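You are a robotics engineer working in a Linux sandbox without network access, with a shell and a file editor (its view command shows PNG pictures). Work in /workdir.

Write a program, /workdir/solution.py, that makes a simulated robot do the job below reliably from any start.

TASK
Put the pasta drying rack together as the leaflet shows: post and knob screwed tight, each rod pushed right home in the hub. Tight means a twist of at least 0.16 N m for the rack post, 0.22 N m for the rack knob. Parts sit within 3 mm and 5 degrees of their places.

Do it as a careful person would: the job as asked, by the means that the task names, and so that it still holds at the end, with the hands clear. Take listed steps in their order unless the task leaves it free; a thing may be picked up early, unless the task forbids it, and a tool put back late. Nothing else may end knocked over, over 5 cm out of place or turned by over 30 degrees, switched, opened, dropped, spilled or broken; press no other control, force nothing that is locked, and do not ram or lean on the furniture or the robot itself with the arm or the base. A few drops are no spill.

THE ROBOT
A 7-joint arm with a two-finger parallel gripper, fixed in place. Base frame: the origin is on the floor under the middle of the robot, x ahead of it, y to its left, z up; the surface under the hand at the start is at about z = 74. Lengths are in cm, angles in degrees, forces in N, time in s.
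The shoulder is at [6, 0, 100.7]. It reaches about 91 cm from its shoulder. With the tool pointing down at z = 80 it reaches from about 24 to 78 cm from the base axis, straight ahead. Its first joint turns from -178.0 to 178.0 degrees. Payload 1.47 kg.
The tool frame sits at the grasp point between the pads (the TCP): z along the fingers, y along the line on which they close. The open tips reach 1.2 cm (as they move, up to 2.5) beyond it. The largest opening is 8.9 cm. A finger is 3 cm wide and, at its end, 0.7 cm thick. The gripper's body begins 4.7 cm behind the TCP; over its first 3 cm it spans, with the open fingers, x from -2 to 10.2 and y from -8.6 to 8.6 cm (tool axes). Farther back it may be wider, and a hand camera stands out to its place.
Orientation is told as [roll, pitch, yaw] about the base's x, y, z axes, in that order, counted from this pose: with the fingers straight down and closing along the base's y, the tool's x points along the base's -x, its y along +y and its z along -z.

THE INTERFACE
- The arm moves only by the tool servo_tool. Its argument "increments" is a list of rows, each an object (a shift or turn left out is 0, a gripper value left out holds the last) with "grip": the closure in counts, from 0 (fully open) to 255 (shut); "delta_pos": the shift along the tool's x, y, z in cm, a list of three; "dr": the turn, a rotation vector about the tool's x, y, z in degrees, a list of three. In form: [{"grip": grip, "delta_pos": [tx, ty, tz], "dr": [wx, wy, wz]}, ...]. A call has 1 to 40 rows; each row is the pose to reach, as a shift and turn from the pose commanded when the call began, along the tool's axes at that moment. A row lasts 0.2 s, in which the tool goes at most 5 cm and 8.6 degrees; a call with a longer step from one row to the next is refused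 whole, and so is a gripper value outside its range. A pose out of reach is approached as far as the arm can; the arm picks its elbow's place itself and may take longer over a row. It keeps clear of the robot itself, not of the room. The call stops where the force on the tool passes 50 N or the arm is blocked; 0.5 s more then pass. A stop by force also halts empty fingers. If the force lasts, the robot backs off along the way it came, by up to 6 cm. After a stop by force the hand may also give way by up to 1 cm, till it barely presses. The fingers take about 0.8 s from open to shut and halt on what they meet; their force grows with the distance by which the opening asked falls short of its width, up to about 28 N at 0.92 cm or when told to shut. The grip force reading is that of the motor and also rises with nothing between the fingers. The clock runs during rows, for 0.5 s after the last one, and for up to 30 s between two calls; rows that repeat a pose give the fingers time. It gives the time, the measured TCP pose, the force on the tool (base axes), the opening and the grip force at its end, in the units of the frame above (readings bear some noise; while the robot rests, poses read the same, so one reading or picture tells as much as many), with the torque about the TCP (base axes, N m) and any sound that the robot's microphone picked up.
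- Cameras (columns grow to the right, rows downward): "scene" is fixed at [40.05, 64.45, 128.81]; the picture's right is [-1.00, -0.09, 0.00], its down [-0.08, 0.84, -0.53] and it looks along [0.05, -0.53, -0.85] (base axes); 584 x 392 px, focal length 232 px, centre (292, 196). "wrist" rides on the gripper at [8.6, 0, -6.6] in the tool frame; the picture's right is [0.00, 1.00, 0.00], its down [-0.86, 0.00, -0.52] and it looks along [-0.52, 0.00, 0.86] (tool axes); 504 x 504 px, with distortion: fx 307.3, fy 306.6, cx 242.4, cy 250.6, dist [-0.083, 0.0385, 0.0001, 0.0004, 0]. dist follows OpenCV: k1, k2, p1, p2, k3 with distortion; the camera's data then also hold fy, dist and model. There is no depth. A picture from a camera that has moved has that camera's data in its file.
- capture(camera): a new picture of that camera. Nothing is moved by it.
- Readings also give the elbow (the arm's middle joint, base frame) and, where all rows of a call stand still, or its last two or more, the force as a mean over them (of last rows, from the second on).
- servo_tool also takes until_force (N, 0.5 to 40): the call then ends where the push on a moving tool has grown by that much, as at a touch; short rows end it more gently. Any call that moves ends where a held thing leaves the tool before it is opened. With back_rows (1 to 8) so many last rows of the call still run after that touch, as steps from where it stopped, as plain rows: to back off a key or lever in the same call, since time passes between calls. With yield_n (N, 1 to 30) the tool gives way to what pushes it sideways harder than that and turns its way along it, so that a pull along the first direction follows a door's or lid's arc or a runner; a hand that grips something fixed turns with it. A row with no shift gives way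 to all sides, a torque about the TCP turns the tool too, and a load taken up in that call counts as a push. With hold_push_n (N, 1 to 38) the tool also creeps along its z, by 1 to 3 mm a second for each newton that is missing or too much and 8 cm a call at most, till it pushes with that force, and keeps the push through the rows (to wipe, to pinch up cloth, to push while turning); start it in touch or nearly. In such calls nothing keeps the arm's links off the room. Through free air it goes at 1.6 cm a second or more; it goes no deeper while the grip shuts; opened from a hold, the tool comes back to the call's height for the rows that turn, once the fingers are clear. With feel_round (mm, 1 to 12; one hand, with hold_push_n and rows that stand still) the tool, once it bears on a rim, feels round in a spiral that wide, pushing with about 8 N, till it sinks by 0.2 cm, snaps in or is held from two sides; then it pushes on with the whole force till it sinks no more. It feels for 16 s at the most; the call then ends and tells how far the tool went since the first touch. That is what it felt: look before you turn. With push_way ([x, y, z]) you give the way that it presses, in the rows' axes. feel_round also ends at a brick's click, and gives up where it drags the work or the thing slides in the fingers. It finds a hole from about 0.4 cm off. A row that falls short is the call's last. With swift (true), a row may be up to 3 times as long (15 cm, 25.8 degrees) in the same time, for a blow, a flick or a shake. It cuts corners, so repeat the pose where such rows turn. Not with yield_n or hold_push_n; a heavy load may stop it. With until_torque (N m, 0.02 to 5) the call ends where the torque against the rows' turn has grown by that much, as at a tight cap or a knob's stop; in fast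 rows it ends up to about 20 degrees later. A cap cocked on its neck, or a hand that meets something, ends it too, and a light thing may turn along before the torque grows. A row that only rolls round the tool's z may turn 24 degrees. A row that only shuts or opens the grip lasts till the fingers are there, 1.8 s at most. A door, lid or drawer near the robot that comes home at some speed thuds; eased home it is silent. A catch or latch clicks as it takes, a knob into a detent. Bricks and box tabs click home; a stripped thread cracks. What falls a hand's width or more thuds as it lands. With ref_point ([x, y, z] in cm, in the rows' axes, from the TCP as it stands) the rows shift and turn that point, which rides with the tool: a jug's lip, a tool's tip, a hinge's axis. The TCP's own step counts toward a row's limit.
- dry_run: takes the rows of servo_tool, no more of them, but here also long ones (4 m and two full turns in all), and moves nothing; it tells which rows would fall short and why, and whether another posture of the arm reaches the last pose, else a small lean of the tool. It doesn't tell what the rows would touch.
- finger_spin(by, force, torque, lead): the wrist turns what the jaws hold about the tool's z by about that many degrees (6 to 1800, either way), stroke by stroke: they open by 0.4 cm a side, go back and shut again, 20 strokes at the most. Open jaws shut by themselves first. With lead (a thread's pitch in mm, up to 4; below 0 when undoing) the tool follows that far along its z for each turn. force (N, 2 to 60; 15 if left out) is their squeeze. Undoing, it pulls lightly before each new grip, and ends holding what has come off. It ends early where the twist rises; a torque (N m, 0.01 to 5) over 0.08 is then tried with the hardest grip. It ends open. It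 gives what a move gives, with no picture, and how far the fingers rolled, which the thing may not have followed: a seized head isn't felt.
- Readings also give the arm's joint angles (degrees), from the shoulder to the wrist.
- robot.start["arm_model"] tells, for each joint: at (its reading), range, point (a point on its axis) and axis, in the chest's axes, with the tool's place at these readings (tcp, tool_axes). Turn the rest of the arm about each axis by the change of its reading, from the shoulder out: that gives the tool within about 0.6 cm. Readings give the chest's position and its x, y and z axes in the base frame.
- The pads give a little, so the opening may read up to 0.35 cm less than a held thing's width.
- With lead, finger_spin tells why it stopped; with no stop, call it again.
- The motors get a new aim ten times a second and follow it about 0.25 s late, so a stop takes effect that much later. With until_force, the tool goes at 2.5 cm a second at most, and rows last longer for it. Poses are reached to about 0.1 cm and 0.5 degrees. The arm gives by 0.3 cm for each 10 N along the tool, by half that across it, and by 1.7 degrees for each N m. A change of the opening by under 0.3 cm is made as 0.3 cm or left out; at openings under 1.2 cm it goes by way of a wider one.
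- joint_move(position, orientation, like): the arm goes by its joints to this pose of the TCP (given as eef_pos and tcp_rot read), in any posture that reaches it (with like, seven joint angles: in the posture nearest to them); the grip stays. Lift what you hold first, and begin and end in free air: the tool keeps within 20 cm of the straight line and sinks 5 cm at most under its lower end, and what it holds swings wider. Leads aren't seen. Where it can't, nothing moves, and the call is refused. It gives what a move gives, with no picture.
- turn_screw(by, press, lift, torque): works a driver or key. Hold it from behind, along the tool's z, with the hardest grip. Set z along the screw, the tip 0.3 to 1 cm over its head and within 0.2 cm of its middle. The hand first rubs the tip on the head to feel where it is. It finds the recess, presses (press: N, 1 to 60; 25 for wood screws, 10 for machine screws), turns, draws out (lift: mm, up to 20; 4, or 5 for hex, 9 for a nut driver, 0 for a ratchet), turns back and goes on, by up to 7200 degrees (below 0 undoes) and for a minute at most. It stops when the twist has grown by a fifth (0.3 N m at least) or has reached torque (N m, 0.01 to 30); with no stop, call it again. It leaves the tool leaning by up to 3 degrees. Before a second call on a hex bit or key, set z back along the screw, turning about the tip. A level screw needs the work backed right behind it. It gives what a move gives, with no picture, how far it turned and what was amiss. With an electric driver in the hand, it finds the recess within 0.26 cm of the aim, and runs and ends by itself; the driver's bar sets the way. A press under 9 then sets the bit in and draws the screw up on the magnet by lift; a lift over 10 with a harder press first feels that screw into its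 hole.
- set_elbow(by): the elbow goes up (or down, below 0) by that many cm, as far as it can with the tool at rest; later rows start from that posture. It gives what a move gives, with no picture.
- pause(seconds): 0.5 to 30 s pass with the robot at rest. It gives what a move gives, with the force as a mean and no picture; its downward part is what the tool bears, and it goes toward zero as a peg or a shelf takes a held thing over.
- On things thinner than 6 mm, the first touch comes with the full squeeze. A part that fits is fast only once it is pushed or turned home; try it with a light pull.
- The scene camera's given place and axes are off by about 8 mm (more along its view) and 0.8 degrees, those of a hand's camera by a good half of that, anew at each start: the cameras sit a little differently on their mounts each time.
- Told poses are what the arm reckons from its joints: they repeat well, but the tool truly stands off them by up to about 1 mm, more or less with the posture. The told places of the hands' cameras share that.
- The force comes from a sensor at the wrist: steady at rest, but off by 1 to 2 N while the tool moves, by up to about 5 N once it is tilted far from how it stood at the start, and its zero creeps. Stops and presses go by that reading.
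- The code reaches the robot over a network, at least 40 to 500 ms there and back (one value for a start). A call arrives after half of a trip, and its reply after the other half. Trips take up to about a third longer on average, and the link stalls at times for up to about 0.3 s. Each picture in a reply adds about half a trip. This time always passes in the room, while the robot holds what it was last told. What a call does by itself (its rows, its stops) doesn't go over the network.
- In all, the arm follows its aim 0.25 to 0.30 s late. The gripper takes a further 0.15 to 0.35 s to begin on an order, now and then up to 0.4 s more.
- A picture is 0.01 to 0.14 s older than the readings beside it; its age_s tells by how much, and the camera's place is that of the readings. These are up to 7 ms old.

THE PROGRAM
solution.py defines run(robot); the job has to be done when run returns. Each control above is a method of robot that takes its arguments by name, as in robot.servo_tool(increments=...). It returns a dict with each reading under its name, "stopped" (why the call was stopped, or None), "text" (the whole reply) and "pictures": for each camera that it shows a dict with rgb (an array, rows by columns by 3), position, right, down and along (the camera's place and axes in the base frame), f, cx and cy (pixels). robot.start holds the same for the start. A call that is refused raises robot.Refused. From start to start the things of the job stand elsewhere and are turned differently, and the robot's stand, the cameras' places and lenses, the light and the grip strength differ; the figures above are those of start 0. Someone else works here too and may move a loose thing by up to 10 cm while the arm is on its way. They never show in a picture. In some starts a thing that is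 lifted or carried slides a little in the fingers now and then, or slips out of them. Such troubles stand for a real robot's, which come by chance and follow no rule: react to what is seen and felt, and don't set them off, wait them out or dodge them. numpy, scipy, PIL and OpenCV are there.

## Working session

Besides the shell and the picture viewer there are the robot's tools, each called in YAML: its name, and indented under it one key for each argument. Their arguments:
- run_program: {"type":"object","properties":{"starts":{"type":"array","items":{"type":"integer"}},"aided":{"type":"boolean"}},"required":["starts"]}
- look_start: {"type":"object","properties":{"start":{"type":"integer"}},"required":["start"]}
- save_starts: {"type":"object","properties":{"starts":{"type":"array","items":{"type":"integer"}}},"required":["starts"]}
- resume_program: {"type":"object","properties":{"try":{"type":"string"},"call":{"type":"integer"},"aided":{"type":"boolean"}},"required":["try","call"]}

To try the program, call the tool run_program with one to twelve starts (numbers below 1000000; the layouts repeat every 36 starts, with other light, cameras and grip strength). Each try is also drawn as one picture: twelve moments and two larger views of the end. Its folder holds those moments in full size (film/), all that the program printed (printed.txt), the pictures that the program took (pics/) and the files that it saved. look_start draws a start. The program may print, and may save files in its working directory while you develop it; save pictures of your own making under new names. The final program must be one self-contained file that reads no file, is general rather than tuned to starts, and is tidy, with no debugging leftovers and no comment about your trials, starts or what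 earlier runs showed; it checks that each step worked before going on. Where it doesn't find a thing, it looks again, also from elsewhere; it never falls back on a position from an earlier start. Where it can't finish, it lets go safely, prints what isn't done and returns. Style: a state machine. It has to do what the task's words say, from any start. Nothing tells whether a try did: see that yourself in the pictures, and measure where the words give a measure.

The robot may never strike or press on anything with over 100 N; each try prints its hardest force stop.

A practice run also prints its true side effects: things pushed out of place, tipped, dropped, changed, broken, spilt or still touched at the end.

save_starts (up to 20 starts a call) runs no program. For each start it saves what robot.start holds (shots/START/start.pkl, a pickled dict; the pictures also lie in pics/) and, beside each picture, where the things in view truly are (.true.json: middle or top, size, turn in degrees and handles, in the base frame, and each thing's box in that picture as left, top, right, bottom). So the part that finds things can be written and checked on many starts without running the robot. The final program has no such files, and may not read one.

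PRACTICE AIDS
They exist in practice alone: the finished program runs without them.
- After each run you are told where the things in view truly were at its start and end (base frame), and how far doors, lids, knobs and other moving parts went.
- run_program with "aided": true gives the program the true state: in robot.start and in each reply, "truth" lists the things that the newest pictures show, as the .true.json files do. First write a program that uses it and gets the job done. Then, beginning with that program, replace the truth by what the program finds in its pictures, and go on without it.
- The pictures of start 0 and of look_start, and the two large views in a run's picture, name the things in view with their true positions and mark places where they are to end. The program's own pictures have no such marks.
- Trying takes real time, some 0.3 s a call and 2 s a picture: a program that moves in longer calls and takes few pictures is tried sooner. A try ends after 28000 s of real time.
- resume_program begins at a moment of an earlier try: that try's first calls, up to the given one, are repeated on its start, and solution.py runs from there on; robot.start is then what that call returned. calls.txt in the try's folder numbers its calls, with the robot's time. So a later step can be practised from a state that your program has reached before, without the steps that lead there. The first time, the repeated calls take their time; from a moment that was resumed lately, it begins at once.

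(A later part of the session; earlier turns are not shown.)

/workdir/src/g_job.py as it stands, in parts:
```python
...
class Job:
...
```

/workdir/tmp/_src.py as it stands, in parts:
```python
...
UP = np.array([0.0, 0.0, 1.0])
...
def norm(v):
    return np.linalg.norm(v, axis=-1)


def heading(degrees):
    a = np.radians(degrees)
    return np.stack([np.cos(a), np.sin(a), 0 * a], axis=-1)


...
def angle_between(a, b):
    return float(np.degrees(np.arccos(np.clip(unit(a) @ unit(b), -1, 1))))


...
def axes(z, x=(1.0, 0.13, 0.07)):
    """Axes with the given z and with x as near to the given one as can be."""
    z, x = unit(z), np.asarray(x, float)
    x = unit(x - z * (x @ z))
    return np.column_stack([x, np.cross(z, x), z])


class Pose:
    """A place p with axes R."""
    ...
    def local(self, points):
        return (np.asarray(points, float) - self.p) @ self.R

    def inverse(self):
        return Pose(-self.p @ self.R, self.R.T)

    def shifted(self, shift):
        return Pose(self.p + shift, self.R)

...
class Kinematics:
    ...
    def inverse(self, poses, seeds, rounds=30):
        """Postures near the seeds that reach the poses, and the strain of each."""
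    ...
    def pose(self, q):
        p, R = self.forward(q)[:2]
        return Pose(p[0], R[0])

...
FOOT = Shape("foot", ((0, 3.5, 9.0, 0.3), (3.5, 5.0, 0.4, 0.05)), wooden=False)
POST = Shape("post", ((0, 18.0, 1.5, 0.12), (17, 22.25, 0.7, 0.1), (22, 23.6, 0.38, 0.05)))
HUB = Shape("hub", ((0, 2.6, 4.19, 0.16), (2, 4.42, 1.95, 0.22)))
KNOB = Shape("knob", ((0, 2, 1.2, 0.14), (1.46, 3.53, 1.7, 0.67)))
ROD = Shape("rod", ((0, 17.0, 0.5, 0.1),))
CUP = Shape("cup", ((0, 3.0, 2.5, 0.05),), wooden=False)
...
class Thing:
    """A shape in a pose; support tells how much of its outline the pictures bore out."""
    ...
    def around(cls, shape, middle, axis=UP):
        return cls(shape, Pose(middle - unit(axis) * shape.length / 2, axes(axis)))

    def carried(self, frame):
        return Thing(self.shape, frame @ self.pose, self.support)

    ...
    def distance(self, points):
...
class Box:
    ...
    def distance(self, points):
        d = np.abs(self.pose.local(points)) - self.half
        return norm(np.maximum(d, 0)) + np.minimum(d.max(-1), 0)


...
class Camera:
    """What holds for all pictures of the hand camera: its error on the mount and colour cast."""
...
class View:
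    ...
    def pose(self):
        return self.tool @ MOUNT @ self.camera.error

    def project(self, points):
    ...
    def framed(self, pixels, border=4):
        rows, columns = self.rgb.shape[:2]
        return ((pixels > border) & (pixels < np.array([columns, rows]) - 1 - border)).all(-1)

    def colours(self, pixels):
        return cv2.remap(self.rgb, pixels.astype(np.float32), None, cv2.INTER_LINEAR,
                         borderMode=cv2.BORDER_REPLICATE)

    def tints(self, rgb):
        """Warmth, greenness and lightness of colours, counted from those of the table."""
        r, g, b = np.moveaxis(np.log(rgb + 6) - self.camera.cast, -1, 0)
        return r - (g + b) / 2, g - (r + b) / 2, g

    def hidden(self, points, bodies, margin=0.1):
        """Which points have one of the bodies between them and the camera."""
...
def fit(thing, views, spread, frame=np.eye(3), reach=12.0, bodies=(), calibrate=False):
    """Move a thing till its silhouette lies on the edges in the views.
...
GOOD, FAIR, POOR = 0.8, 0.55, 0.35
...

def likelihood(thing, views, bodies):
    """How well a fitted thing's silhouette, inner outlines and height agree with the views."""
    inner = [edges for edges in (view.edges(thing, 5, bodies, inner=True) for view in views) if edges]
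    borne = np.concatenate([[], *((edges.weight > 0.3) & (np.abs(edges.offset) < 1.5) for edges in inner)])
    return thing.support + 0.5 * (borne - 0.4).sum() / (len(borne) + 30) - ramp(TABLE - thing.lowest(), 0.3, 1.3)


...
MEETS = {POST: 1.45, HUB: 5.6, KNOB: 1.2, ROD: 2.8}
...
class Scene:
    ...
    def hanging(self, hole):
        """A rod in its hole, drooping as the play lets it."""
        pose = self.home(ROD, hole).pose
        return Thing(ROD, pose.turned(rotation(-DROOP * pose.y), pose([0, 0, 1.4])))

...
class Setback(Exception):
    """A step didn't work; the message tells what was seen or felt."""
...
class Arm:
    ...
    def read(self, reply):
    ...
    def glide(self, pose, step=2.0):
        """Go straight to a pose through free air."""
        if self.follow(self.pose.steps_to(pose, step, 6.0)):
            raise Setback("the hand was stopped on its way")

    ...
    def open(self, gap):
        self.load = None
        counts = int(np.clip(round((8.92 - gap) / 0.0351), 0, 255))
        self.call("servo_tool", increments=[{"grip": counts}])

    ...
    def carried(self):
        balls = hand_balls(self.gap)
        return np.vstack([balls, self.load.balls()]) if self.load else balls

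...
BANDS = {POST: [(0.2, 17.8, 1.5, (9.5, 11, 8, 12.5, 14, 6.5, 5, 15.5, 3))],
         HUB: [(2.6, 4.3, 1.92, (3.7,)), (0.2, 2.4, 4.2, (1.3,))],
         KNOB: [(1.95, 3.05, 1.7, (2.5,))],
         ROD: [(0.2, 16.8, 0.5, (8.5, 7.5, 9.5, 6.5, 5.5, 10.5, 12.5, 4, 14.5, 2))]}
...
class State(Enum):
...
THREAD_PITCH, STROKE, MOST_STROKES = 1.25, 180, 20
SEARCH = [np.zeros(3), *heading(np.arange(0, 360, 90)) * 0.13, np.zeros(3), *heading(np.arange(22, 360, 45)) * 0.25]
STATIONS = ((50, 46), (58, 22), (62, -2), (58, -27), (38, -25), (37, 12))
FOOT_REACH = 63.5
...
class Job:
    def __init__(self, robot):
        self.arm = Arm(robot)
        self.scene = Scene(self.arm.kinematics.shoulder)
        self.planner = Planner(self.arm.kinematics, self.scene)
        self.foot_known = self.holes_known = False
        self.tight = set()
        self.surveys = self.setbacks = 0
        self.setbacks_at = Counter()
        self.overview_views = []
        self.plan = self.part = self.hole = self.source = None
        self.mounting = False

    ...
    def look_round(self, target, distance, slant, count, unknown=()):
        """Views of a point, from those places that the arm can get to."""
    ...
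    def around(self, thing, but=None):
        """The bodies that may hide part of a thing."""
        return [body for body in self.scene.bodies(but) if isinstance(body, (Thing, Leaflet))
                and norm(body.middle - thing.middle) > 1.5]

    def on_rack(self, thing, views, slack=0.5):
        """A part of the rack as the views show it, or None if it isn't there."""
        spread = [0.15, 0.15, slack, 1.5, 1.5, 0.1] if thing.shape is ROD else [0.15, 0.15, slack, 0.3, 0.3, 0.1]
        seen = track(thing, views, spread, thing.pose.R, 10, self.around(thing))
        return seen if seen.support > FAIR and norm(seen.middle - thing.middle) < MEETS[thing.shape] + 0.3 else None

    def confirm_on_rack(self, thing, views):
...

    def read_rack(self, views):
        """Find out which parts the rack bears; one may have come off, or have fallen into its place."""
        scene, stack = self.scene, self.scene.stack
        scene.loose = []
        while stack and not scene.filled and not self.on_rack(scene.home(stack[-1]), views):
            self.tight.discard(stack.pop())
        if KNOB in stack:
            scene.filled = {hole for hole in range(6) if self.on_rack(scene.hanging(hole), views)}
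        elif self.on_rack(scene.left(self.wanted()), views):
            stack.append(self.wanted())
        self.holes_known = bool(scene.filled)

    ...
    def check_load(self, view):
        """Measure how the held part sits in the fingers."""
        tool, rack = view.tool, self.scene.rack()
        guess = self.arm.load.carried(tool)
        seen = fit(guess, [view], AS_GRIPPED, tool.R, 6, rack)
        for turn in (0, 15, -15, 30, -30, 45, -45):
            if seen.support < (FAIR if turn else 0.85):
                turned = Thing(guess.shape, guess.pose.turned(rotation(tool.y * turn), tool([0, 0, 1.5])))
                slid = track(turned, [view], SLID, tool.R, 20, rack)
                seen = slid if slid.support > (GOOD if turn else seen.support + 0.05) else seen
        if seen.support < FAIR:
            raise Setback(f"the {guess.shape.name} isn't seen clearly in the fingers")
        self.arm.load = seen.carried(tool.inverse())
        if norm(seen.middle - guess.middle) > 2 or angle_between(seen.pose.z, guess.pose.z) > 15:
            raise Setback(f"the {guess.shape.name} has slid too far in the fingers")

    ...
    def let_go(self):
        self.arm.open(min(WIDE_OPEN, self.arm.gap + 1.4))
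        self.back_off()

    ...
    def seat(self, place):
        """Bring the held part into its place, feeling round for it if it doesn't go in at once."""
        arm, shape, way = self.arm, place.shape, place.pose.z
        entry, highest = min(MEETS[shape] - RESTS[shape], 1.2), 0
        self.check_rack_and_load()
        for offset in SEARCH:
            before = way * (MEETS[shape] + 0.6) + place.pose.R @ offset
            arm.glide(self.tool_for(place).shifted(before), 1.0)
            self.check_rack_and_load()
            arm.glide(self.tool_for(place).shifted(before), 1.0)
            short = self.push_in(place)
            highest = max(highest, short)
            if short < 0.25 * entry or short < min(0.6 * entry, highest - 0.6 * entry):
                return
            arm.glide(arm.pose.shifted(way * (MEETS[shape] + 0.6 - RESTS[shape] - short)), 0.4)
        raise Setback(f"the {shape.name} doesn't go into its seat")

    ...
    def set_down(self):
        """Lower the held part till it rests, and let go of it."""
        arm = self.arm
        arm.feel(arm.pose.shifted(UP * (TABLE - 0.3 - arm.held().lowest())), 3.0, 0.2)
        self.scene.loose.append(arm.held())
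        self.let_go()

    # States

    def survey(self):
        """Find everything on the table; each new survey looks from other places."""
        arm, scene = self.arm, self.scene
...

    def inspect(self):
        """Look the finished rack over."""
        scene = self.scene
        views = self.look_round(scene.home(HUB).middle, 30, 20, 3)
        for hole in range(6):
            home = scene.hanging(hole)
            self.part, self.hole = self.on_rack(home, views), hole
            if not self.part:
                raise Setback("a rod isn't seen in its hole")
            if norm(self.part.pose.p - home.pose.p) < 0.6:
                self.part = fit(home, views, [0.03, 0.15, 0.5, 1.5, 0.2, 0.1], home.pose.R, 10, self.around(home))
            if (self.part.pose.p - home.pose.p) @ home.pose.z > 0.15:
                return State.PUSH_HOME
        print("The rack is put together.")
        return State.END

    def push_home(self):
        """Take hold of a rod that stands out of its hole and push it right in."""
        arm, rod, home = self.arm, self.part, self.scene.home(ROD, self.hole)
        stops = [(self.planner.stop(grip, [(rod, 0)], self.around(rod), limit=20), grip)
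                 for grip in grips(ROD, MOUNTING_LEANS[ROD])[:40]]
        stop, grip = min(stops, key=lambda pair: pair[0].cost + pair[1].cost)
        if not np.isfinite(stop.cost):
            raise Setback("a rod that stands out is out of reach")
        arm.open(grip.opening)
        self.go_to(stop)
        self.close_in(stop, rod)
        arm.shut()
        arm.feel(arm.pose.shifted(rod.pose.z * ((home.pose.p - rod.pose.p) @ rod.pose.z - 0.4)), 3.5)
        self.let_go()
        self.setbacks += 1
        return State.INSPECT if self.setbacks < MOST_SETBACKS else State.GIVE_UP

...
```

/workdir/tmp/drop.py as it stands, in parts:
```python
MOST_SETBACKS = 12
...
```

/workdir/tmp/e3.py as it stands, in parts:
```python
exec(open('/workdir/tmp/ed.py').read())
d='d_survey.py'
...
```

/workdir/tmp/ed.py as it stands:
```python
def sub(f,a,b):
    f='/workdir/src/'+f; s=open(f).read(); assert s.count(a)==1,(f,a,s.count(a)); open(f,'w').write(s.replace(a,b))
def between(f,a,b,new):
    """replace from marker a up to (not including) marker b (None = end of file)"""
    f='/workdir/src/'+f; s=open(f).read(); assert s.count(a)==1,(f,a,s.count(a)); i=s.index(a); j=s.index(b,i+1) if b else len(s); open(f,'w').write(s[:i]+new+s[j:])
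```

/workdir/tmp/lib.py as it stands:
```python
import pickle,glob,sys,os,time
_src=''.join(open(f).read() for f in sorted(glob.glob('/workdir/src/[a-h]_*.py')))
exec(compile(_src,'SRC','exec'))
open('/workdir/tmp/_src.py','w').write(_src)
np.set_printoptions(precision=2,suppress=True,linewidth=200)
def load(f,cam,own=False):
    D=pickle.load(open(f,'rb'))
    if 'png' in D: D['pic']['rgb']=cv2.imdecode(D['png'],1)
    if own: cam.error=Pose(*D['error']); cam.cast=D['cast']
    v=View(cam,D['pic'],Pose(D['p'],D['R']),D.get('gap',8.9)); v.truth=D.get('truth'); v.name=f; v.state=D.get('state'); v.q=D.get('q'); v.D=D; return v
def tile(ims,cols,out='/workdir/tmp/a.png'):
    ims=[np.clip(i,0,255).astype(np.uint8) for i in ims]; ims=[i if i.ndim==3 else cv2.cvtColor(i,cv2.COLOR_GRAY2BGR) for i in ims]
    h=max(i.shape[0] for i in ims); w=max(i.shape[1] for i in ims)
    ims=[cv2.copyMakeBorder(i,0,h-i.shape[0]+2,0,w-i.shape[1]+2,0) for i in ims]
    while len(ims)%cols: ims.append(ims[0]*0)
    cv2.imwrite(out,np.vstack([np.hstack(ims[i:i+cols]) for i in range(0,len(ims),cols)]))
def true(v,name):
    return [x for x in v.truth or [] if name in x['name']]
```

View /workdir/tmp/a.png

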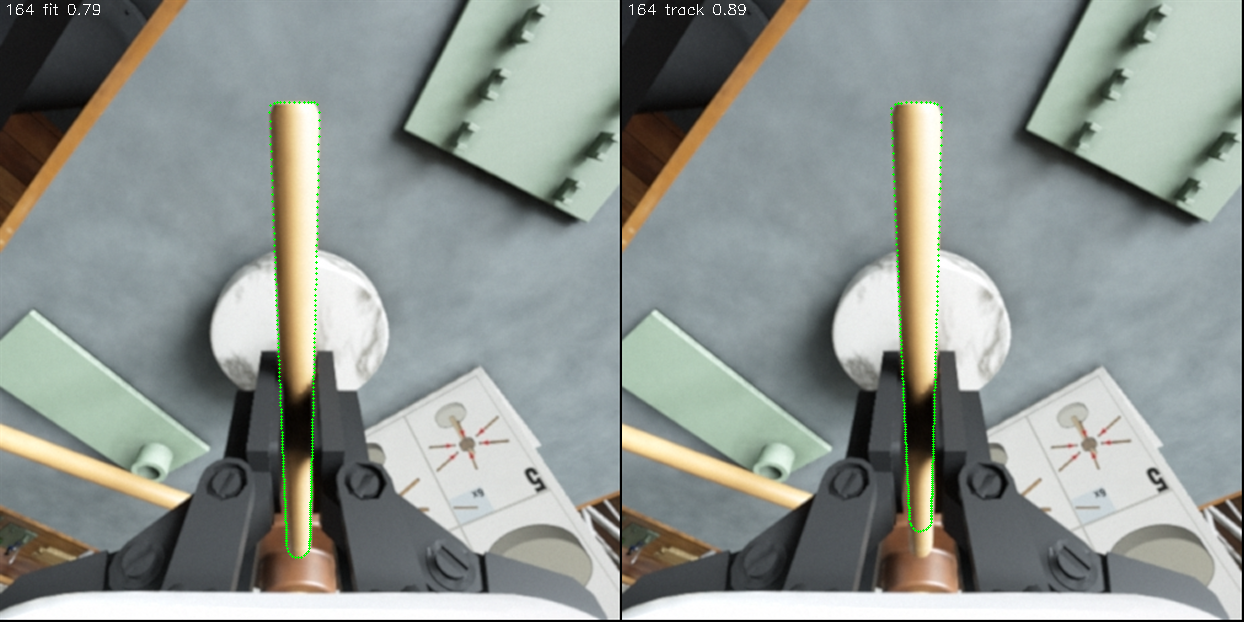

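```bash
cd /workdir && cat > tmp/sl.py <<'E'
exec(open('/workdir/tmp/lib.py').read())
NM={'post': 'rack post', 'hub': 'rack hub', 'knob': 'rack knob', 'rod': 'drying rod'}
SH={s.name:s for s in (FOOT,POST,HUB,KNOB,ROD,CUP)}
cases=[];tot=Counter()
for d in sorted(glob.glob('runs/02[0-6]_start*')):
    if not os.path.exists(d+'/fits.pkl'): continue
    F=pickle.load(open(d+'/fits.pkl','rb')); seq=None
    byv={}
    for f in F:
        if f[1] in('PICK','MOUNT','PUT_ASIDE') and len(f[2])==1 and f[4][0] in NM: byv.setdefault(f[2][0],[]).append(f)
    prev=None
    for n in sorted(byv):
        D=pickle.load(open(f'{d}/v{n:03d}.pkl','rb')); tool=Pose(D['p'],D['R'])
        c=None
        for f in byv[n]:
            t=Thing(SH[f[3][0]],Pose(*f[3][1:]))
            if t.distance(tool([0,0,1.5]))<1.3 and any(abs(D['gap']-2*b[2]+.1)<.3 for b in BANDS[t.shape]): c=(f,t);break
        if not c: prev=None; continue
        f,t=c; tr=[x for x in D['truth'] or [] if x['name']==NM[t.shape.name]]
        if not tr: continue
        x=min(tr,key=lambda x:norm(t.middle-x['centre']))
        loc=tool.local(x['centre'])
        if D['state']=='PICK':
            prev=dict(loc=loc,load=t.carried(tool.inverse()),n=n,R=tool.R,seen=False); tot[t.shape.name]+=1
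            dt=x['tilt']-angle_between(t.pose.z,UP); dl=loc-prev['load'].middle
            if t.shape is ROD: dt=abs(x['tilt']-90)-abs(angle_between(t.pose.z,UP)-90)
            if abs(dt)>2.5 or norm(dl)>.35: print(d,n,'PICK',t.shape.name,dl,'dtilt %.1f'%dt)
        elif prev and not prev['seen']:
            g=prev['load'].carried(tool); dt=x['tilt']-angle_between(g.pose.z,UP)
            if t.shape is ROD: dt=abs(x['tilt']-90)-abs(angle_between(g.pose.z,UP)-90)
            if abs(dt)>1.4 or norm(loc-prev['loc'])>.25:
                prev['seen']=True
                print(d,n,D['state'],t.shape.name,'shift',loc-prev['loc'],'dtilt %.1f'%dt,'mid',prev['load'].middle,'axis',prev['load'].pose.z,'down',tool.R.T@-UP, [round(f[5],2) for f in byv[n] if f[3][0]==t.shape.name][:2])
print(tot)
E
python3 tmp/sl.py
```

```text
runs/020_start21 22 MOUNT post shift [ 0.06 -0.08  0.41] dtilt 2.7 mid [ 1.72 -0.    3.14] axis [-0.82  0.   -0.58] down [ 0.82 -0.    0.57] [0.5, 0.94]
runs/020_start21 41 MOUNT knob shift [ 0.04 -0.01  0.01] dtilt 4.7 mid [-0.07 -0.    2.04] axis [ 0.  0. -1.] down [-0.  0.  1.] [0.65, 0.62]
runs/020_start23 17 MOUNT post shift [-0.03 -0.15  0.22] dtilt -0.3 mid [-2.1  -0.    0.97] axis [-0.9  -0.   -0.43] down [0.9  0.01 0.43] [0.91]
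runs/020_start23 42 MOUNT knob shift [-0.12  0.26  0.1 ] dtilt 1.6 mid [-0.1  -0.    2.27] axis [-0.82  0.   -0.57] down [0.82 0.   0.58] [0.84, 0.87]
runs/020_start23 83 MOUNT rod shift [-0.01  0.27  0.02] dtilt -0.1 mid [ 0.01 -0.    1.29] axis [ 1.  0. -0.] down [ 0. -0.  1.] [0.99]
runs/020_start23 90 MOUNT rod shift [0.25 0.13 0.03] dtilt -0.2 mid [-0.05  0.    1.35] axis [ 1. -0.  0.] down [0. 0. 1.] [0.99]
runs/020_start30 19 MOUNT post shift [ 0.17 -0.05  0.22] dtilt -0.4 mid [-3.41 -0.    0.05] axis [-0.91 -0.   -0.42] down [ 0.9  -0.    0.43] [0.94]
runs/020_start30 76 MOUNT rod shift [0.07 0.06 0.29] dtilt -0.3 mid [-0.01 -0.    1.39] axis [ 1. -0.  0.] down [-0.01 -0.    1.  ] [0.92]
runs/022_start10 37 MOUNT knob shift [0.11 0.01 0.07] dtilt 2.4 mid [ 0.35 -0.    2.05] axis [-0.42  0.   -0.91] down [0.4  0.   0.92] [0.71, 0.78]
runs/022_start13 35 MOUNT knob shift [ 0.07 -0.06 -0.08] dtilt 3.6 mid [ 0.3 -0.   2. ] axis [-0.42  0.   -0.91] down [0.42 0.   0.91] [0.54, 0.78]
runs/022_start18 96 MOUNT rod shift [ 0.23 -0.09 -0.07] dtilt -0.3 mid [0.03 0.   1.37] axis [ 1.   -0.   -0.01] down [0. 0. 1.] [0.92]
runs/022_start3 47 PICK hub [-1.27 -0.02 -1.33] dtilt -115.8
runs/022_start3 48 PUT_ASIDE hub shift [-0.08  0.01 -0.06] dtilt 2.4 mid [0.68 0.   0.9 ] axis [ 0.71 -0.    0.7 ] down [-0.71  0.09  0.7 ] [0.62, 0.72]
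runs/022_start3 64 MOUNT hub shift [-0.08 -0.02  0.12] dtilt 1.8 mid [ 1.36 -0.    3.2 ] axis [-0.43  0.   -0.9 ] down [ 0.42 -0.    0.91] [0.76, 0.95]
runs/022_start4 46 MOUNT post shift [-0.26  0.07  0.05] dtilt -0.1 mid [-0.48  0.    1.61] axis [-0.71 -0.   -0.7 ] down [0.71 0.   0.7 ] [0.98]
runs/022_start4 90 MOUNT rod shift [-0.18  0.11  0.13] dtilt 0.5 mid [ 0.01 -0.    1.29] axis [ 1.  0. -0.] down [ 0.01 -0.01  1.  ] [0.95]
runs/022_start4 100 MOUNT rod shift [-0.09  0.04  0.39] dtilt -0.6 mid [0.02 0.   1.38] axis [ 1. -0.  0.] down [-0.01  0.18  0.98] [0.95]
runs/022_start9 62 MOUNT rod shift [-0.1   0.11  0.25] dtilt 0.9 mid [-0.04 -0.    1.3 ] axis [1. 0. 0.] down [0.   0.18 0.98] [0.84, 0.88]
runs/024_start22 65 MOUNT knob shift [0.23 0.06 0.09] dtilt 0.8 mid [-0.09 -0.    2.36] axis [-0.82 -0.   -0.58] down [0.82 0.   0.57] [0.86]
runs/024_start22 86 MOUNT rod shift [-0.15  0.05  0.35] dtilt -0.5 mid [0.05 0.   1.32] axis [ 1.  0. -0.] down [-0.01  0.26  0.96] [0.85, 0.86]
runs/024_start24 16 MOUNT post shift [ 0.28 -0.01  0.  ] dtilt -0.2 mid [-1.93  0.    0.04] axis [-0.82  0.   -0.57] down [ 0.82 -0.    0.58] [0.95]
runs/024_start25 44 MOUNT knob shift [ 0.06 -0.02  0.06] dtilt 1.6 mid [-0.17  0.    2.33] axis [-0.82  0.   -0.57] down [0.8  0.   0.59] [0.82, 0.82]
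runs/024_start3 37 MOUNT hub shift [0.03 0.09 0.44] dtilt 0.6 mid [ 0.72 -0.    3.06] axis [-0. -0. -1.] down [-0. -0.  1.] [0.82, 0.84]
runs/024_start3 78 PICK rod [-0.26  0.01  0.66] dtilt 3.9
runs/024_start3 79 MOUNT rod shift [-0.07 -0.07  0.03] dtilt 3.7 mid [-0.01  0.    1.64] axis [ 0.91 -0.    0.42] down [-0.43 -0.    0.9 ] [0.89]
runs/024_start3 105 MOUNT rod shift [-0.06  0.05  0.27] dtilt 1.0 mid [-0.09  0.    1.7 ] axis [ 0.91 -0.    0.42] down [-0.42  0.    0.91] [0.85]
runs/024_start3 122 MOUNT rod shift [-3.68 -0.04  2.26] dtilt 33.8 mid [-0.02  0.    1.33] axis [ 0.98 -0.    0.18] down [-0.18 -0.08  0.98] [0.1, 0.51]
runs/024_start32 16 MOUNT post shift [-0.09 -0.06  0.52] dtilt 3.9 mid [-1.89 -0.   -0.01] axis [-0.82 -0.   -0.57] down [0.82 0.   0.58] [0.78, 0.97]
runs/025_start21 47 MOUNT knob shift [-0.05 -0.1  -0.08] dtilt 4.7 mid [ 0.03 -0.    2.04] axis [-0.  0. -1.] down [-0. -0.  1.] [0.64, 0.63]
runs/025_start23 43 MOUNT knob shift [-0.25  0.09  0.11] dtilt 0.7 mid [-0.09 -0.    2.35] axis [-0.82  0.   -0.57] down [0.82 0.   0.58] [0.79, 0.84]
runs/025_start23 157 MOUNT rod shift [0.23 0.01 0.13] dtilt -0.1 mid [ 0.03 -0.    1.27] axis [ 1. -0. -0.] down [0. 0. 1.] [0.97]
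runs/025_start34 69 MOUNT knob shift [ 0.05 -0.17  0.12] dtilt 2.7 mid [-0.08  0.    2.37] axis [-0.82 -0.   -0.57] down [0.82 0.   0.57] [0.69, 0.79]
runs/025_start34 99 MOUNT rod shift [-0.11 -0.04  0.37] dtilt -0.2 mid [-0.01 -0.    1.32] axis [1. 0. 0.] down [-0.01  0.    1.  ] [0.89]
runs/025_start35 116 MOUNT knob shift [-0.04 -0.06 -0.02] dtilt 1.7 mid [-0.04  0.    2.16] axis [-0.91 -0.   -0.42] down [ 0.91 -0.    0.42] [0.93]
runs/025_start7 42 PICK knob [-0.38 -0.18  0.25] dtilt 1.0
runs/025_start7 94 PUT_ASIDE knob shift [-0.07  0.01  0.03] dtilt 2.1 mid [0.74 0.   1.63] axis [-1. -0. -0.] down [-0.   -0.09  1.  ] [0.98]
runs/025_start7 101 MOUNT knob shift [ 0.25  0.07 -0.09] dtilt 0.9 mid [-0.09  0.    2.54] axis [-0.82 -0.   -0.58] down [ 0.82 -0.    0.58] [0.91]
runs/025_start7 155 MOUNT rod shift [0.01 0.24 0.08] dtilt -0.1 mid [0.02 0.   1.43] axis [1. 0. 0.] down [-0.    0.26  0.97] [0.95]
runs/025_start8 15 PICK post [-0.61 -0.03  0.81] dtilt 7.5
runs/025_start8 16 MOUNT post shift [ 0.08 -0.03  0.07] dtilt 7.8 mid [-5.58  0.   -1.76] axis [-0.82  0.   -0.57] down [0.82 0.   0.57] [1.0]
runs/026_start21 43 MOUNT post shift [0.24 0.08 0.29] dtilt 1.9 mid [ 0.51 -0.    2.6 ] axis [-0.82  0.   -0.57] down [ 0.82 -0.    0.57] [0.86]
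runs/026_start21 82 MOUNT knob shift [ 0.08 -0.   -0.03] dtilt 5.8 mid [-0.06  0.    2.1 ] axis [ 0. -0. -1.] down [-0.  0.  1.] [0.56, 0.61]
runs/026_start21 190 MOUNT rod shift [-0.09  0.    0.28] dtilt 1.0 mid [ 0.05 -0.    1.36] axis [ 1. -0. -0.] down [0. 0. 1.] [0.8, 0.81]
runs/026_start5 48 PUT_ASIDE knob shift [ 0.21  0.03 -0.06] dtilt 1.7 mid [ 0.21 -0.    2.21] axis [ 0.65  0.   -0.76] down [-0.64  0.    0.77] [0.92]
runs/026_start5 111 MOUNT rod shift [-0.05 -0.02  0.38] dtilt -0.4 mid [ 1.02 -0.    1.75] axis [ 0.99 -0.    0.17] down [-0.18 -0.    0.98] [0.92]
runs/026_start7 91 MOUNT rod shift [-0.07  0.13  0.22] dtilt 0.6 mid [0.96 0.   1.32] axis [1.   0.   0.01] down [-0.    0.35  0.94] [0.93]
runs/026_start7 100 MOUNT rod shift [ 0.02  0.27 -0.05] dtilt 0.2 mid [-0.07  0.    1.39] axis [1.   0.   0.01] down [0.01 0.34 0.94] [0.91]
runs/026_start8 89 PUT_ASIDE knob shift [-0.07  0.04  0.01] dtilt 1.7 mid [0.19 0.   2.12] axis [ 0.64 -0.   -0.77] down [-0.64  0.01  0.77] [0.96]
runs/026_start8 96 MOUNT knob shift [ 0.04 -0.02 -0.05] dtilt 2.8 mid [0.03 0.   1.97] axis [-0. -0. -1.] down [-0.  0.  1.] [0.71, 0.72]
runs/026_start8 173 MOUNT rod shift [-0.22  0.07  0.12] dtilt -0.0 mid [ 0.04 -0.    1.91] axis [ 1. -0. -0.] down [0. 0. 1.] [0.86]
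Counter({'rod': 312, 'knob': 84, 'hub': 70, 'post': 69})
```

```bash
cd /workdir && grep -v "jm \[" runs/026_start16/printed.txt | cut -c1-170 | awk '/MOUNT call 244/,/INSPECT:/' | grep -v "fit foot\|fit post\|fit hub\|load moved\|touch\|^PICK\|fit rod" | head -90
```

```text
MOUNT call 244 t=584 cpu=45
    DROP rod [ 66.81  -5.61 112.65]
    #247 [66.55, -5.59, 113.86] F [0.1, -0.4, -0.5] gap 1.83 ['heard: thud, thud'] ['heard: thud, thud']
MOUNT: dropped on purpose
RECOVER call 249 t=592 cpu=45
SURVEY call 251 t=595 cpu=45
    track rod v77 s0.44 [69.16  7.14 96.47] tilt 91.7 az 14.8 err [13.56 12.84 -0.13] tilt 92 yaw -6
    track rod v77 s0.20 [60.19 13.28 96.53] tilt 92.5 az 77.6 err [ 4.59 18.98 -0.07] tilt 92 yaw -6
    track rod v77 s0.15 [50.24 11.48 96.62] tilt 91.8 az 135.4 err [-5.36 17.18  0.02] tilt 92 yaw -6
    track rod v77 s0.15 [49.06  1.46 96.56] tilt 92.7 az -164.1 err [-6.54  7.16 -0.04] tilt 92 yaw -6
    track rod v77 s0.98 [55.62 -5.64 96.59] tilt 92.0 az -104.4 err [ 0.02  0.06 -0.01] tilt 92 yaw -6
    track rod v77 s0.46 [65.84 -3.75 96.43] tilt 93.2 az -45.1 err [10.24  1.95 -0.17] tilt 92 yaw -6
TAKE_STOCK call 264 t=612 cpu=52
    identify rod v77 s0.90 [58.92 46.94 76.49] tilt 90.4 az 155.7 err [ 0.02  0.04 -0.11] tilt 90 yaw 66
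    identify rod v77 s0.91 [57.27 43.29 76.52] tilt 90.0 az 155.8 err [ 0.07 -0.01 -0.08] tilt 90 yaw 66
    identify rod v77 s0.95 [60.56 50.62 76.47] tilt 90.4 az 155.7 err [ 0.06  0.02 -0.13] tilt 90 yaw 66
    identify rod v77 s0.84 [55.66 39.63 76.48] tilt 90.2 az 155.8 err [ 0.06  0.03 -0.12] tilt 90 yaw 66
    identify rod v77 s0.96 [58.95 -8.64 76.72] tilt 72.7 az 103.7 err [-0.05 -0.04 -0.18] tilt 107 yaw 23
LOCATE call 264 t=612 cpu=53
    identify rod v79 s0.97 [58.93 -8.63 76.82] tilt 73.6 az 103.8 err [-0.07 -0.03 -0.08] tilt 107 yaw 23
    plan mount grip [-1.34  0.    8.5 ] lean -90 open 2.6 cost 0.0 0.8 0.1 [-12  51   0  61   5  94  60] [ 17  21   0  82   0  77 -58]
    track rod v80 s0.95 [58.93 -8.65 76.82] tilt 106.3 az -76.2 err [-0.07 -0.05 -0.08] tilt 107 yaw 23
    track rod v82 s0.85 [58.92 -8.63 81.76] tilt 106.7 az -76.2 err [-0.08 -0.03 -0.04] tilt 107 yaw 23
MOUNT call 277 t=642 cpu=54
    pushed rod short -0.03
    track rod v85 s0.99 [60.3  13.53 96.61] tilt 92.2 az 76.7 err [-0.   -0.07  0.01] tilt 92 yaw 167
LOCATE call 289 t=663 cpu=54
    identify rod v87 s0.85 [55.62 39.62 76.56] tilt 90.1 az 155.8 err [ 0.02  0.02 -0.04] tilt 90 yaw 66
    plan mount grip [-1.34  0.    8.5 ] lean -90 open 2.6 cost 0.0 0.2 0.1 [39 39  0 82  0 60 63] [-5 31  0 67  0 82 39]
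    track rod v88 s0.95 [55.64 39.59 76.55] tilt 89.8 az -24.1 err [ 0.04 -0.01 -0.05] tilt 90 yaw 66
MOUNT call 303 t=686 cpu=55
    DROP rod [ 67.88  -5.83 103.35]
    #307 [67.76, -5.81, 104.44] F [-0.1, -0.3, -0.6] gap 1.83 ['heard: thud'] ['heard: thud']
MOUNT: dropped on purpose
RECOVER call 309 t=697 cpu=55
SURVEY call 311 t=700 cpu=55
    track rod v96 s0.56 [67.88  6.55 96.62] tilt 91.9 az 16.8 err [ 7.58 -7.05  0.02] tilt 92 yaw 167
    track rod v96 s0.98 [60.31 13.57 96.54] tilt 92.4 az 76.7 err [ 0.01 -0.03 -0.06] tilt 92 yaw 167
    track rod v96 s0.27 [51.97  9.47 96.66] tilt 92.6 az 137.7 err [-8.33 -4.13  0.06] tilt 92 yaw 167
    track rod v96 s0.23 [48.23  0.91 96.52] tilt 93.2 az -162.1 err [-7.37  6.61 -0.08] tilt 92 yaw -6
    track rod v96 s0.95 [55.63 -5.62 96.65] tilt 92.3 az -104.5 err [0.03 0.08 0.05] tilt 92 yaw -6
    track rod v96 s0.29 [64.94 -3.09 96.6 ] tilt 92.8 az -44.9 err [9.34 2.61 0.  ] tilt 92 yaw -6
TAKE_STOCK call 324 t=716 cpu=61
    identify rod v96 s0.96 [58.96 46.91 76.43] tilt 89.5 az 156.0 err [ 0.06  0.01 -0.17] tilt 90 yaw 66
    identify rod v96 s0.93 [57.27 43.29 76.45] tilt 89.9 az 155.9 err [ 0.07 -0.01 -0.15] tilt 90 yaw 66
    identify rod v96 s0.96 [60.59 50.57 76.45] tilt 89.0 az 156.1 err [ 0.09 -0.03 -0.15] tilt 90 yaw 66
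LOCATE call 324 t=716 cpu=62
    identify rod v98 s0.84 [57.25 43.26 76.55] tilt 89.9 az 155.9 err [ 0.05 -0.04 -0.05] tilt 90 yaw 66
    plan mount grip [-1.34  0.    8.5 ] lean -90 open 2.6 cost 0.0 0.2 0.1 [40 47  0 67  0 66 64] [-5 31  0 67  0 82 39]
    track rod v99 s0.95 [57.23 43.27 76.54] tilt 89.9 az -24.1 err [ 0.03 -0.03 -0.06] tilt 90 yaw 66
MOUNT call 337 t=741 cpu=63
    pushed rod short -0.01
    track rod v104 s0.87 [65.09 -2.99 96.62] tilt 92.1 az -44.2 err [-0.01  0.01  0.02] tilt 92 yaw 55
LOCATE call 348 t=762 cpu=63
    identify rod v106 s0.81 [58.9  46.92 76.56] tilt 89.9 az 155.9 err [ 0.    0.02 -0.04] tilt 90 yaw 66
    plan mount grip [-1.34  0.    8.5 ] lean -90 open 2.6 cost 0.0 0.3 2.0 [42 60  0 44  0 76 66] [-16  -6   0 118  25  85 142]
    track rod v107 s0.95 [58.88 46.91 76.53] tilt 89.8 az -24.1 err [-0.02  0.01 -0.07] tilt 90 yaw 66
MOUNT call 363 t=786 cpu=67
    pushed rod short -0.01
    track rod v112 s1.00 [48.5   1.28 96.66] tilt 92.0 az -164.4 err [-0.   -0.02 -0.04] tilt 92 yaw 96
LOCATE call 374 t=806 cpu=67
    identify rod v114 s0.89 [60.51 50.56 76.55] tilt 89.8 az 156.0 err [ 0.01 -0.04 -0.05] tilt 90 yaw 66
    plan mount grip [-1.64  0.    8.5 ] lean -90 open 2.6 cost 0.2 0.7 0.2 [41 52  0 63  6 55 62] [  17   -7    0  116    0   70 -118]
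    track rod v115 s0.97 [60.51 50.58 76.55] tilt 90.1 az -24.1 err [ 0.01 -0.02 -0.05] tilt 90 yaw 66
MOUNT call 389 t=830 cpu=68
    pushed rod short -0.04
    track rod v120 s0.88 [50.92 10.8  96.62] tilt 92.2 az 135.7 err [ 0.02 -0.1  -0.08] tilt 92 yaw -121
INSPECT call 399 t=849 cpu=68
    track rod v123 s0.48 [66.45  6.42 96.66] tilt 93.2 az 17.9 err [ 6.15 -7.18  0.06] tilt 92 yaw 167
INSPECT: a rod isn't seen in its hole
```

```bash
cd /workdir && cat > tmp/rk.py <<'E'
exec(open('/workdir/tmp/lib.py').read())
NM={'post': 'rack post', 'hub': 'rack hub', 'knob': 'rack knob', 'rod': 'drying rod'}
SH={s.name:s for s in (FOOT,POST,HUB,KNOB,ROD,CUP)}
rows=[]
for d in sorted(glob.glob('runs/02[2-6]_start*')):
    if not os.path.exists(d+'/fits.pkl'): continue
    F=pickle.load(open(d+'/fits.pkl','rb')); cache_={}
    def V(n):
        if n not in cache_: cache_[n]=load(f'{d}/v{n:03d}.pkl',Camera(),True)
        return cache_[n]
    for f in F:
        if f[0]!='track' or f[1] in('PICK','PUT_ASIDE','LOCATE'): continue
        t=Thing(SH[f[4][0]],Pose(*f[4][1:])); vs=[V(n) for n in f[2]]
        if f[1]=='MOUNT' and vs[0].gap<2*BANDS[t.shape][0][2]+.5: continue
        tr=[x for v in vs for x in v.truth or [] if x['name']==NM[t.shape.name]]
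        g=Thing(t.shape,Pose(*f[3][1:]))
        e=min([norm(g.middle-x['centre']) for x in tr]+[99])
        pts=t.pose(UP*np.linspace(.15*t.shape.length+2.5*(t.shape is ROD),.85*t.shape.length,20)[:,None]); w=[]
        for v in vs:
            px=v.project(pts); ok=v.framed(px)&~v.hidden(pts,v.fingers)
            if ok.any(): w.append(v.tints(v.colours(px[None]))[0][0][ok])
        w=np.concatenate(w) if w else np.zeros(1)
        rows.append((t.shape.name,f[1],e<1.2,f[5],(w>.15).mean(),d,f[2][-1]))
pickle.dump(rows,open('tmp/rk.pkl','wb'))
for sh in NM:
  for st in sorted({r[1] for r in rows}):
    for ok in (True,False):
        R=[r for r in rows if r[:3]==(sh,st,ok)]
        if R:
            R.sort(key=lambda r:r[3]*(1 if ok else -1)); a=[(round(r[3],2),round(float(r[4]),2)) for r in R[:5]]
            R.sort(key=lambda r:r[4]*(1 if ok else -1)); print(sh,st,ok,len(R),a,'| colour',[(round(r[3],2),round(float(r[4]),2)) for r in R[:4]])
E
python3 tmp/rk.py
```

```text
post MOUNT True 44 [(0.73, 1.0), (0.77, 1.0), (0.78, 1.0), (0.8, 1.0), (0.8, 1.0)] | colour [(0.91, 0.25), (0.88, 0.35), (0.96, 0.5), (0.98, 0.5)]
post SURVEY True 42 [(0.57, 1.0), (0.6, 1.0), (0.68, 0.95), (0.68, 1.0), (0.69, 1.0)] | colour [(0.94, 0.71), (0.68, 0.95), (0.57, 1.0), (0.6, 1.0)]
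post SURVEY False 26 [(0.46, 0.04), (0.45, 0.0), (0.45, 0.03), (0.42, 0.0), (0.39, 0.0)] | colour [(0.37, 0.07), (0.27, 0.04), (0.46, 0.04), (0.45, 0.03)]
post TIGHTEN True 73 [(0.63, 1.0), (0.63, 1.0), (0.64, 1.0), (0.66, 1.0), (0.66, 1.0)] | colour [(0.78, 0.55), (0.86, 0.93), (0.85, 0.95), (0.63, 1.0)]
hub CALIBRATE True 3 [(0.9, 1.0), (0.91, 0.86), (0.96, 0.88)] | colour [(0.91, 0.86), (0.96, 0.88), (0.9, 1.0)]
hub FIND_HOLES True 44 [(0.83, 1.0), (0.83, 1.0), (0.85, 0.97), (0.85, 1.0), (0.86, 1.0)] | colour [(0.85, 0.97), (0.83, 1.0), (0.83, 1.0), (0.85, 1.0)]
hub MOUNT True 41 [(0.79, 1.0), (0.8, 1.0), (0.81, 1.0), (0.81, 1.0), (0.82, 1.0)] | colour [(0.91, 0.4), (0.88, 0.95), (0.89, 0.95), (0.89, 0.95)]
hub SURVEY True 19 [(0.84, 0.98), (0.87, 1.0), (0.89, 0.98), (0.89, 0.92), (0.9, 0.99)] | colour [(0.97, 0.85), (0.96, 0.87), (0.89, 0.92), (0.97, 0.93)]
hub SURVEY False 4 [(0.26, 0.66), (0.19, 0.77), (0.17, 1.0), (0.11, 0.89)] | colour [(0.17, 1.0), (0.11, 0.89), (0.19, 0.77), (0.26, 0.66)]
knob MOUNT True 44 [(0.53, 1.0), (0.67, 1.0), (0.73, 1.0), (0.76, 1.0), (0.78, 1.0)] | colour [(1.0, 0.4), (0.8, 0.8), (1.0, 0.9), (0.53, 1.0)]
knob SURVEY True 27 [(0.0, 0.0), (0.73, 1.0), (0.79, 1.0), (0.8, 1.0), (0.81, 1.0)] | colour [(0.0, 0.0), (0.89, 0.88), (0.91, 0.92), (0.9, 0.93)]
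knob SURVEY False 8 [(0.61, 0.43), (0.61, 0.2), (0.53, 0.78), (0.52, 0.35), (0.49, 0.2)] | colour [(0.49, 0.8), (0.53, 0.78), (0.47, 0.48), (0.61, 0.43)]
knob TIGHTEN True 65 [(0.82, 1.0), (0.82, 0.9), (0.84, 1.0), (0.86, 0.9), (0.86, 1.0)] | colour [(0.9, 0.78), (0.88, 0.85), (0.95, 0.85), (0.82, 0.9)]
rod INSPECT True 210 [(0.68, 1.0), (0.72, 1.0), (0.73, 1.0), (0.73, 1.0), (0.74, 0.82)] | colour [(0.87, 0.33), (0.89, 0.33), (0.87, 0.58), (0.82, 0.67)]
rod INSPECT False 1 [(0.48, 0.02)] | colour [(0.48, 0.02)]
rod MOUNT True 229 [(0.53, 1.0), (0.54, 1.0), (0.56, 1.0), (0.58, 1.0), (0.59, 1.0)] | colour [(0.93, 0.3), (0.94, 0.65), (0.53, 1.0), (0.54, 1.0)]
rod SURVEY True 270 [(0.0, 0.91), (0.0, 0.86), (0.75, 1.0), (0.77, 1.0), (0.8, 1.0)] | colour [(0.91, 0.64), (0.9, 0.72), (0.91, 0.78), (0.87, 0.79)]
rod SURVEY False 82 [(0.7, 0.1), (0.56, 0.04), (0.56, 0.03), (0.54, 0.1), (0.53, 0.1)] | colour [(0.36, 0.53), (0.2, 0.4), (0.28, 0.31), (0.49, 0.29)]
```

```bash
cd /workdir && cp -r src tmp/src_026 && cat tmp/ed.py && cat > tmp/e1.py <<'E'
exec(open('/workdir/tmp/ed.py').read())
sub('c_see', '''def likelihood(thing, views, bodies):''', '''def woodiness(thing, views):
    """How much of a thing's axis, as far as it is in the views, shows the colour of wood."""
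    points = thing.pose(UP * np.linspace(0.2, 0.85, 20)[:, None] * thing.shape.length)
    warmth = []
    for view in views:
        pixels = view.project(points)
        shown = view.framed(pixels) & ~view.hidden(points, view.fingers)
        warmth += list(view.tints(view.colours(pixels[None]))[0][0, shown])
    return np.sum(np.array(warmth) > 0.15) / max(1, len(warmth))


def likelihood(thing, views, bodies):''')
sub('g_job', '''        return seen if seen.support > FAIR and norm(seen.middle - thing.middle) < MEETS[thing.shape] + 0.3 else None
''', '''        there = norm(seen.middle - thing.middle) < MEETS[thing.shape] + 0.3
        return seen if there and seen.support + 0.4 * woodiness(seen, views) > 0.88 else None
''')
sub('g_job', '''                seen = slid if slid.support > (GOOD if turn else seen.support + 0.05) else seen
''', '''                seen = slid if slid.support > (GOOD if turn else seen.support + 0.13) else seen
''')
sub('g_job', '''SEARCH = [np.zeros(3), *heading(np.arange(0, 360, 90)) * 0.13, np.zeros(3), *heading(np.arange(22, 360, 45)) * 0.25]
''', '''# Where a seat is felt for: offsets along the pads, where the camera tells least, and across them.
SEARCH = [(0, 0), (0.17, 0), (-0.17, 0), (0, 0.13), (0, -0.13), (0.34, 0), (-0.34, 0), (0.17, 0.17), (-0.17, -0.17),
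          (0.17, -0.17), (-0.17, 0.17), (0.5, 0), (-0.5, 0), (0, 0.27), (0, -0.27), (0.67, 0), (-0.67, 0)]
''')
sub('g_job', '''        for offset in SEARCH:
            before = way * (MEETS[shape] + 0.6) + place.pose.R @ offset
''', '''        for along, across in SEARCH:
            before = axes(way, arm.pose.y) @ [across, along, MEETS[shape] + 0.6]
''')
between('g_job', '    def inspect(self):', '    def push_home(self):', '''    def inspect(self):
        """Look the finished rack over, and more closely at a rod that doesn't seem to be home."""
        scene = self.scene
        views = self.look_round(scene.home(HUB).middle, 30, 20, 3)
        for hole in range(6):
            rod, out = self.measure_rod(hole, views)
            if out > 0.15:
                rod, out = self.measure_rod(hole, self.look_round(scene.hanging(hole).pose(UP * 14), 20, 25, 3))
            if not rod:
                raise Setback("a rod isn't seen in its hole")
            if out > 0.15 + 0.25 * self.pushes[hole]:
                self.part, self.hole = rod, hole
                return State.PUSH_HOME
        print("The rack is put together.")
        return State.END

''')
sub('g_job', '''        self.let_go()
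        self.setbacks += 1
        return State.INSPECT if self.setbacks < MOST_SETBACKS else State.GIVE_UP
''', '''        self.let_go()
        self.pushes[self.hole] += 1
        if self.pushes[self.hole] > 2:
            raise Setback("a rod still stands out of its hole")
        return State.INSPECT
''')
sub('g_job', '''            if out > 0.15 + 0.25 * self.pushes[hole]:''', '''            if out > (0.5 if self.pushes[hole] else 0.15):''')
sub('g_job', '''        self.setbacks_at = Counter()
''', '''        self.setbacks_at, self.pushes = Counter(), Counter()
''')
sub('g_job', '''    def read_rack(self, views):''', '''    def measure_rod(self, hole, views):
        """The rod in a hole as the views show it, if there is one, and how far it is from being home."""
        home = self.scene.hanging(hole)
        rod = self.on_rack(home, views)
        if rod and norm(rod.pose.p - home.pose.p) < 0.6:
            rod = fit(home, views, [0.03, 0.15, 0.5, 1.5, 0.2, 0.1], home.pose.R, 10, self.around(home))
        return rod, (rod.pose.p - home.pose.p) @ home.pose.z if rod else np.inf

    def read_rack(self, views):''')
E
python3 tmp/e1.py && diff -r src tmp/src_026 | grep -c '^[<>]'; cat tmp/build.sh; cat tmp/drop.py
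```

```text
def sub(f,a,b):
    f='/workdir/src/'+f; s=open(f).read(); assert s.count(a)==1,(f,a,s.count(a)); open(f,'w').write(s.replace(a,b))
def between(f,a,b,new):
    """replace from marker a up to (not including) marker b (None = end of file)"""
    f='/workdir/src/'+f; s=open(f).read(); assert s.count(a)==1,(f,a,s.count(a)); i=s.index(a); j=s.index(b,i+1) if b else len(s); open(f,'w').write(s[:i]+new+s[j:])
#!/bin/bash
# build.sh [extra files]: practice build
cd /workdir && cat src/[a-h]_*.py src/z_debug.py "$@" > solution.py && python3 -c "import ast;ast.parse(open('solution.py').read())" && wc -l solution.py
MOST_SETBACKS = 12
_sw2 = Arm.swing_to
_P = {}
def swing_to(s, pose, q):
    if not _P:
        rng = _P['rng'] = np.random.default_rng(int(abs(s.q).sum() * 1000) + _SEED)
        _P['left'] = {k: int(rng.random() < p) for k, p in _ODDS.items()}
        _P['rod'] = set(rng.choice(6, _RODS, replace=False) + 1); _P['n'] = 0; _P['last'] = None
        print('    DROPS planned', _P['left'], _P['rod'])
    if s.load and _D['state'] == 'MOUNT':
        name, rng = s.load.shape.name, _P['rng']
        if _P['last'] != _D['mounts']:
            _P['last'] = _D['mounts']; _P['n'] += name == 'rod'
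            _P['now'] = _P['n'] in _P['rod'] if name == 'rod' else _P['left'][name] > 0
        if _P['now'] and (norm(pose.p - _P['goal'].p) < 0.1 or rng.random() < 0.5):
            _P['now'] = False
            if name != 'rod': _P['left'][name] -= 1
            n = 2 + int(np.abs(q - s.q).sum() / 12)
            corners = [s.pose, *map(s.kinematics.pose, np.linspace(s.q, q, n)[1:-1]), pose]
            steps = [st for a, b in zip(corners, corners[1:]) for st in a.steps_to(b, 3.5, 7.0)]
            steps = steps[:max(1, int(len(steps) * rng.random()) + 1)]
            s.follow(steps)
            print('    DROP', name, s.held().middle)
            s.robot.servo_tool(increments=[{'grip': int((8.92 - s.gap - 0.8) / 0.0351)}]); s.robot.pause(seconds=1.5)
            s.load = None; s.call('pause', seconds=0.5); raise Setback('dropped on purpose')
    return _sw2(s, pose, q)
Arm.swing_to = swing_to
_D['mounts'] = 0
_mount = Job.mount
def mount(s):
    _D['mounts'] += 1; _P['goal'] = s.plan[2].hover
    return _mount(s)
Job.mount = mount
_SEED, _ODDS, _RODS = 1, dict(post=0.4, hub=0.5, knob=0.5), 2Traceback (most recent call last):
  File "/workdir/tmp/e1.py", line 2, in <module>
    sub('c_see', '''def likelihood(thing, views, bodies):''', '''def woodiness(thing, views):
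    ~~~^^^^^^^^^^^^^^^^^^^^^^^^^^^^^^^^^^^^^^^^^^^^^^^^^^^^^^^^^^^^^^^^^^^^^^^^^^^^^^^^^^^^^^
        """How much of a thing's axis, as far as it is in the views, shows the colour of wood."""
        ^^^^^^^^^^^^^^^^^^^^^^^^^^^^^^^^^^^^^^^^^^^^^^^^^^^^^^^^^^^^^^^^^^^^^^^^^^^^^^^^^^^^^^^^^
    ...<8 lines>...
    
    
    def likelihood(thing, views, bodies):''')
    ^^^^^^^^^^^^^^^^^^^^^^^^^^^^^^^^^^^^^^^^^
  File "<string>", line 2, in sub
FileNotFoundError: [Errno 2] No such file or directory: '/workdir/src/c_see'
```

```bash
cd /workdir && sed -i "s/'c_see'/'c_see.py'/; s/'g_job'/'g_job.py'/" tmp/e1.py && python3 tmp/e1.py && diff -r src tmp/src_026 | grep -c '^[<>]'
cat > tmp/out.py <<'E'
# practice hook: pull two rods partly out before the inspection, to exercise PUSH_HOME
_pi = Job.push_in
_seat = Job.seat
_O = dict(n=0)
def seat(s, place):
    _seat(s, place)
    if place.shape is ROD:
        _O['n'] += 1
        if _O['n'] in (2, 5):
            d = 0.35 if _O['n'] == 2 else 0.9
            s.arm.glide(s.arm.pose.shifted(place.pose.z * d), 0.2); print('    DROP pulled out', d)
Job.seat = seat
E
tmp/build.sh tmp/out.py
```

```text
54
1774 solution.py
```

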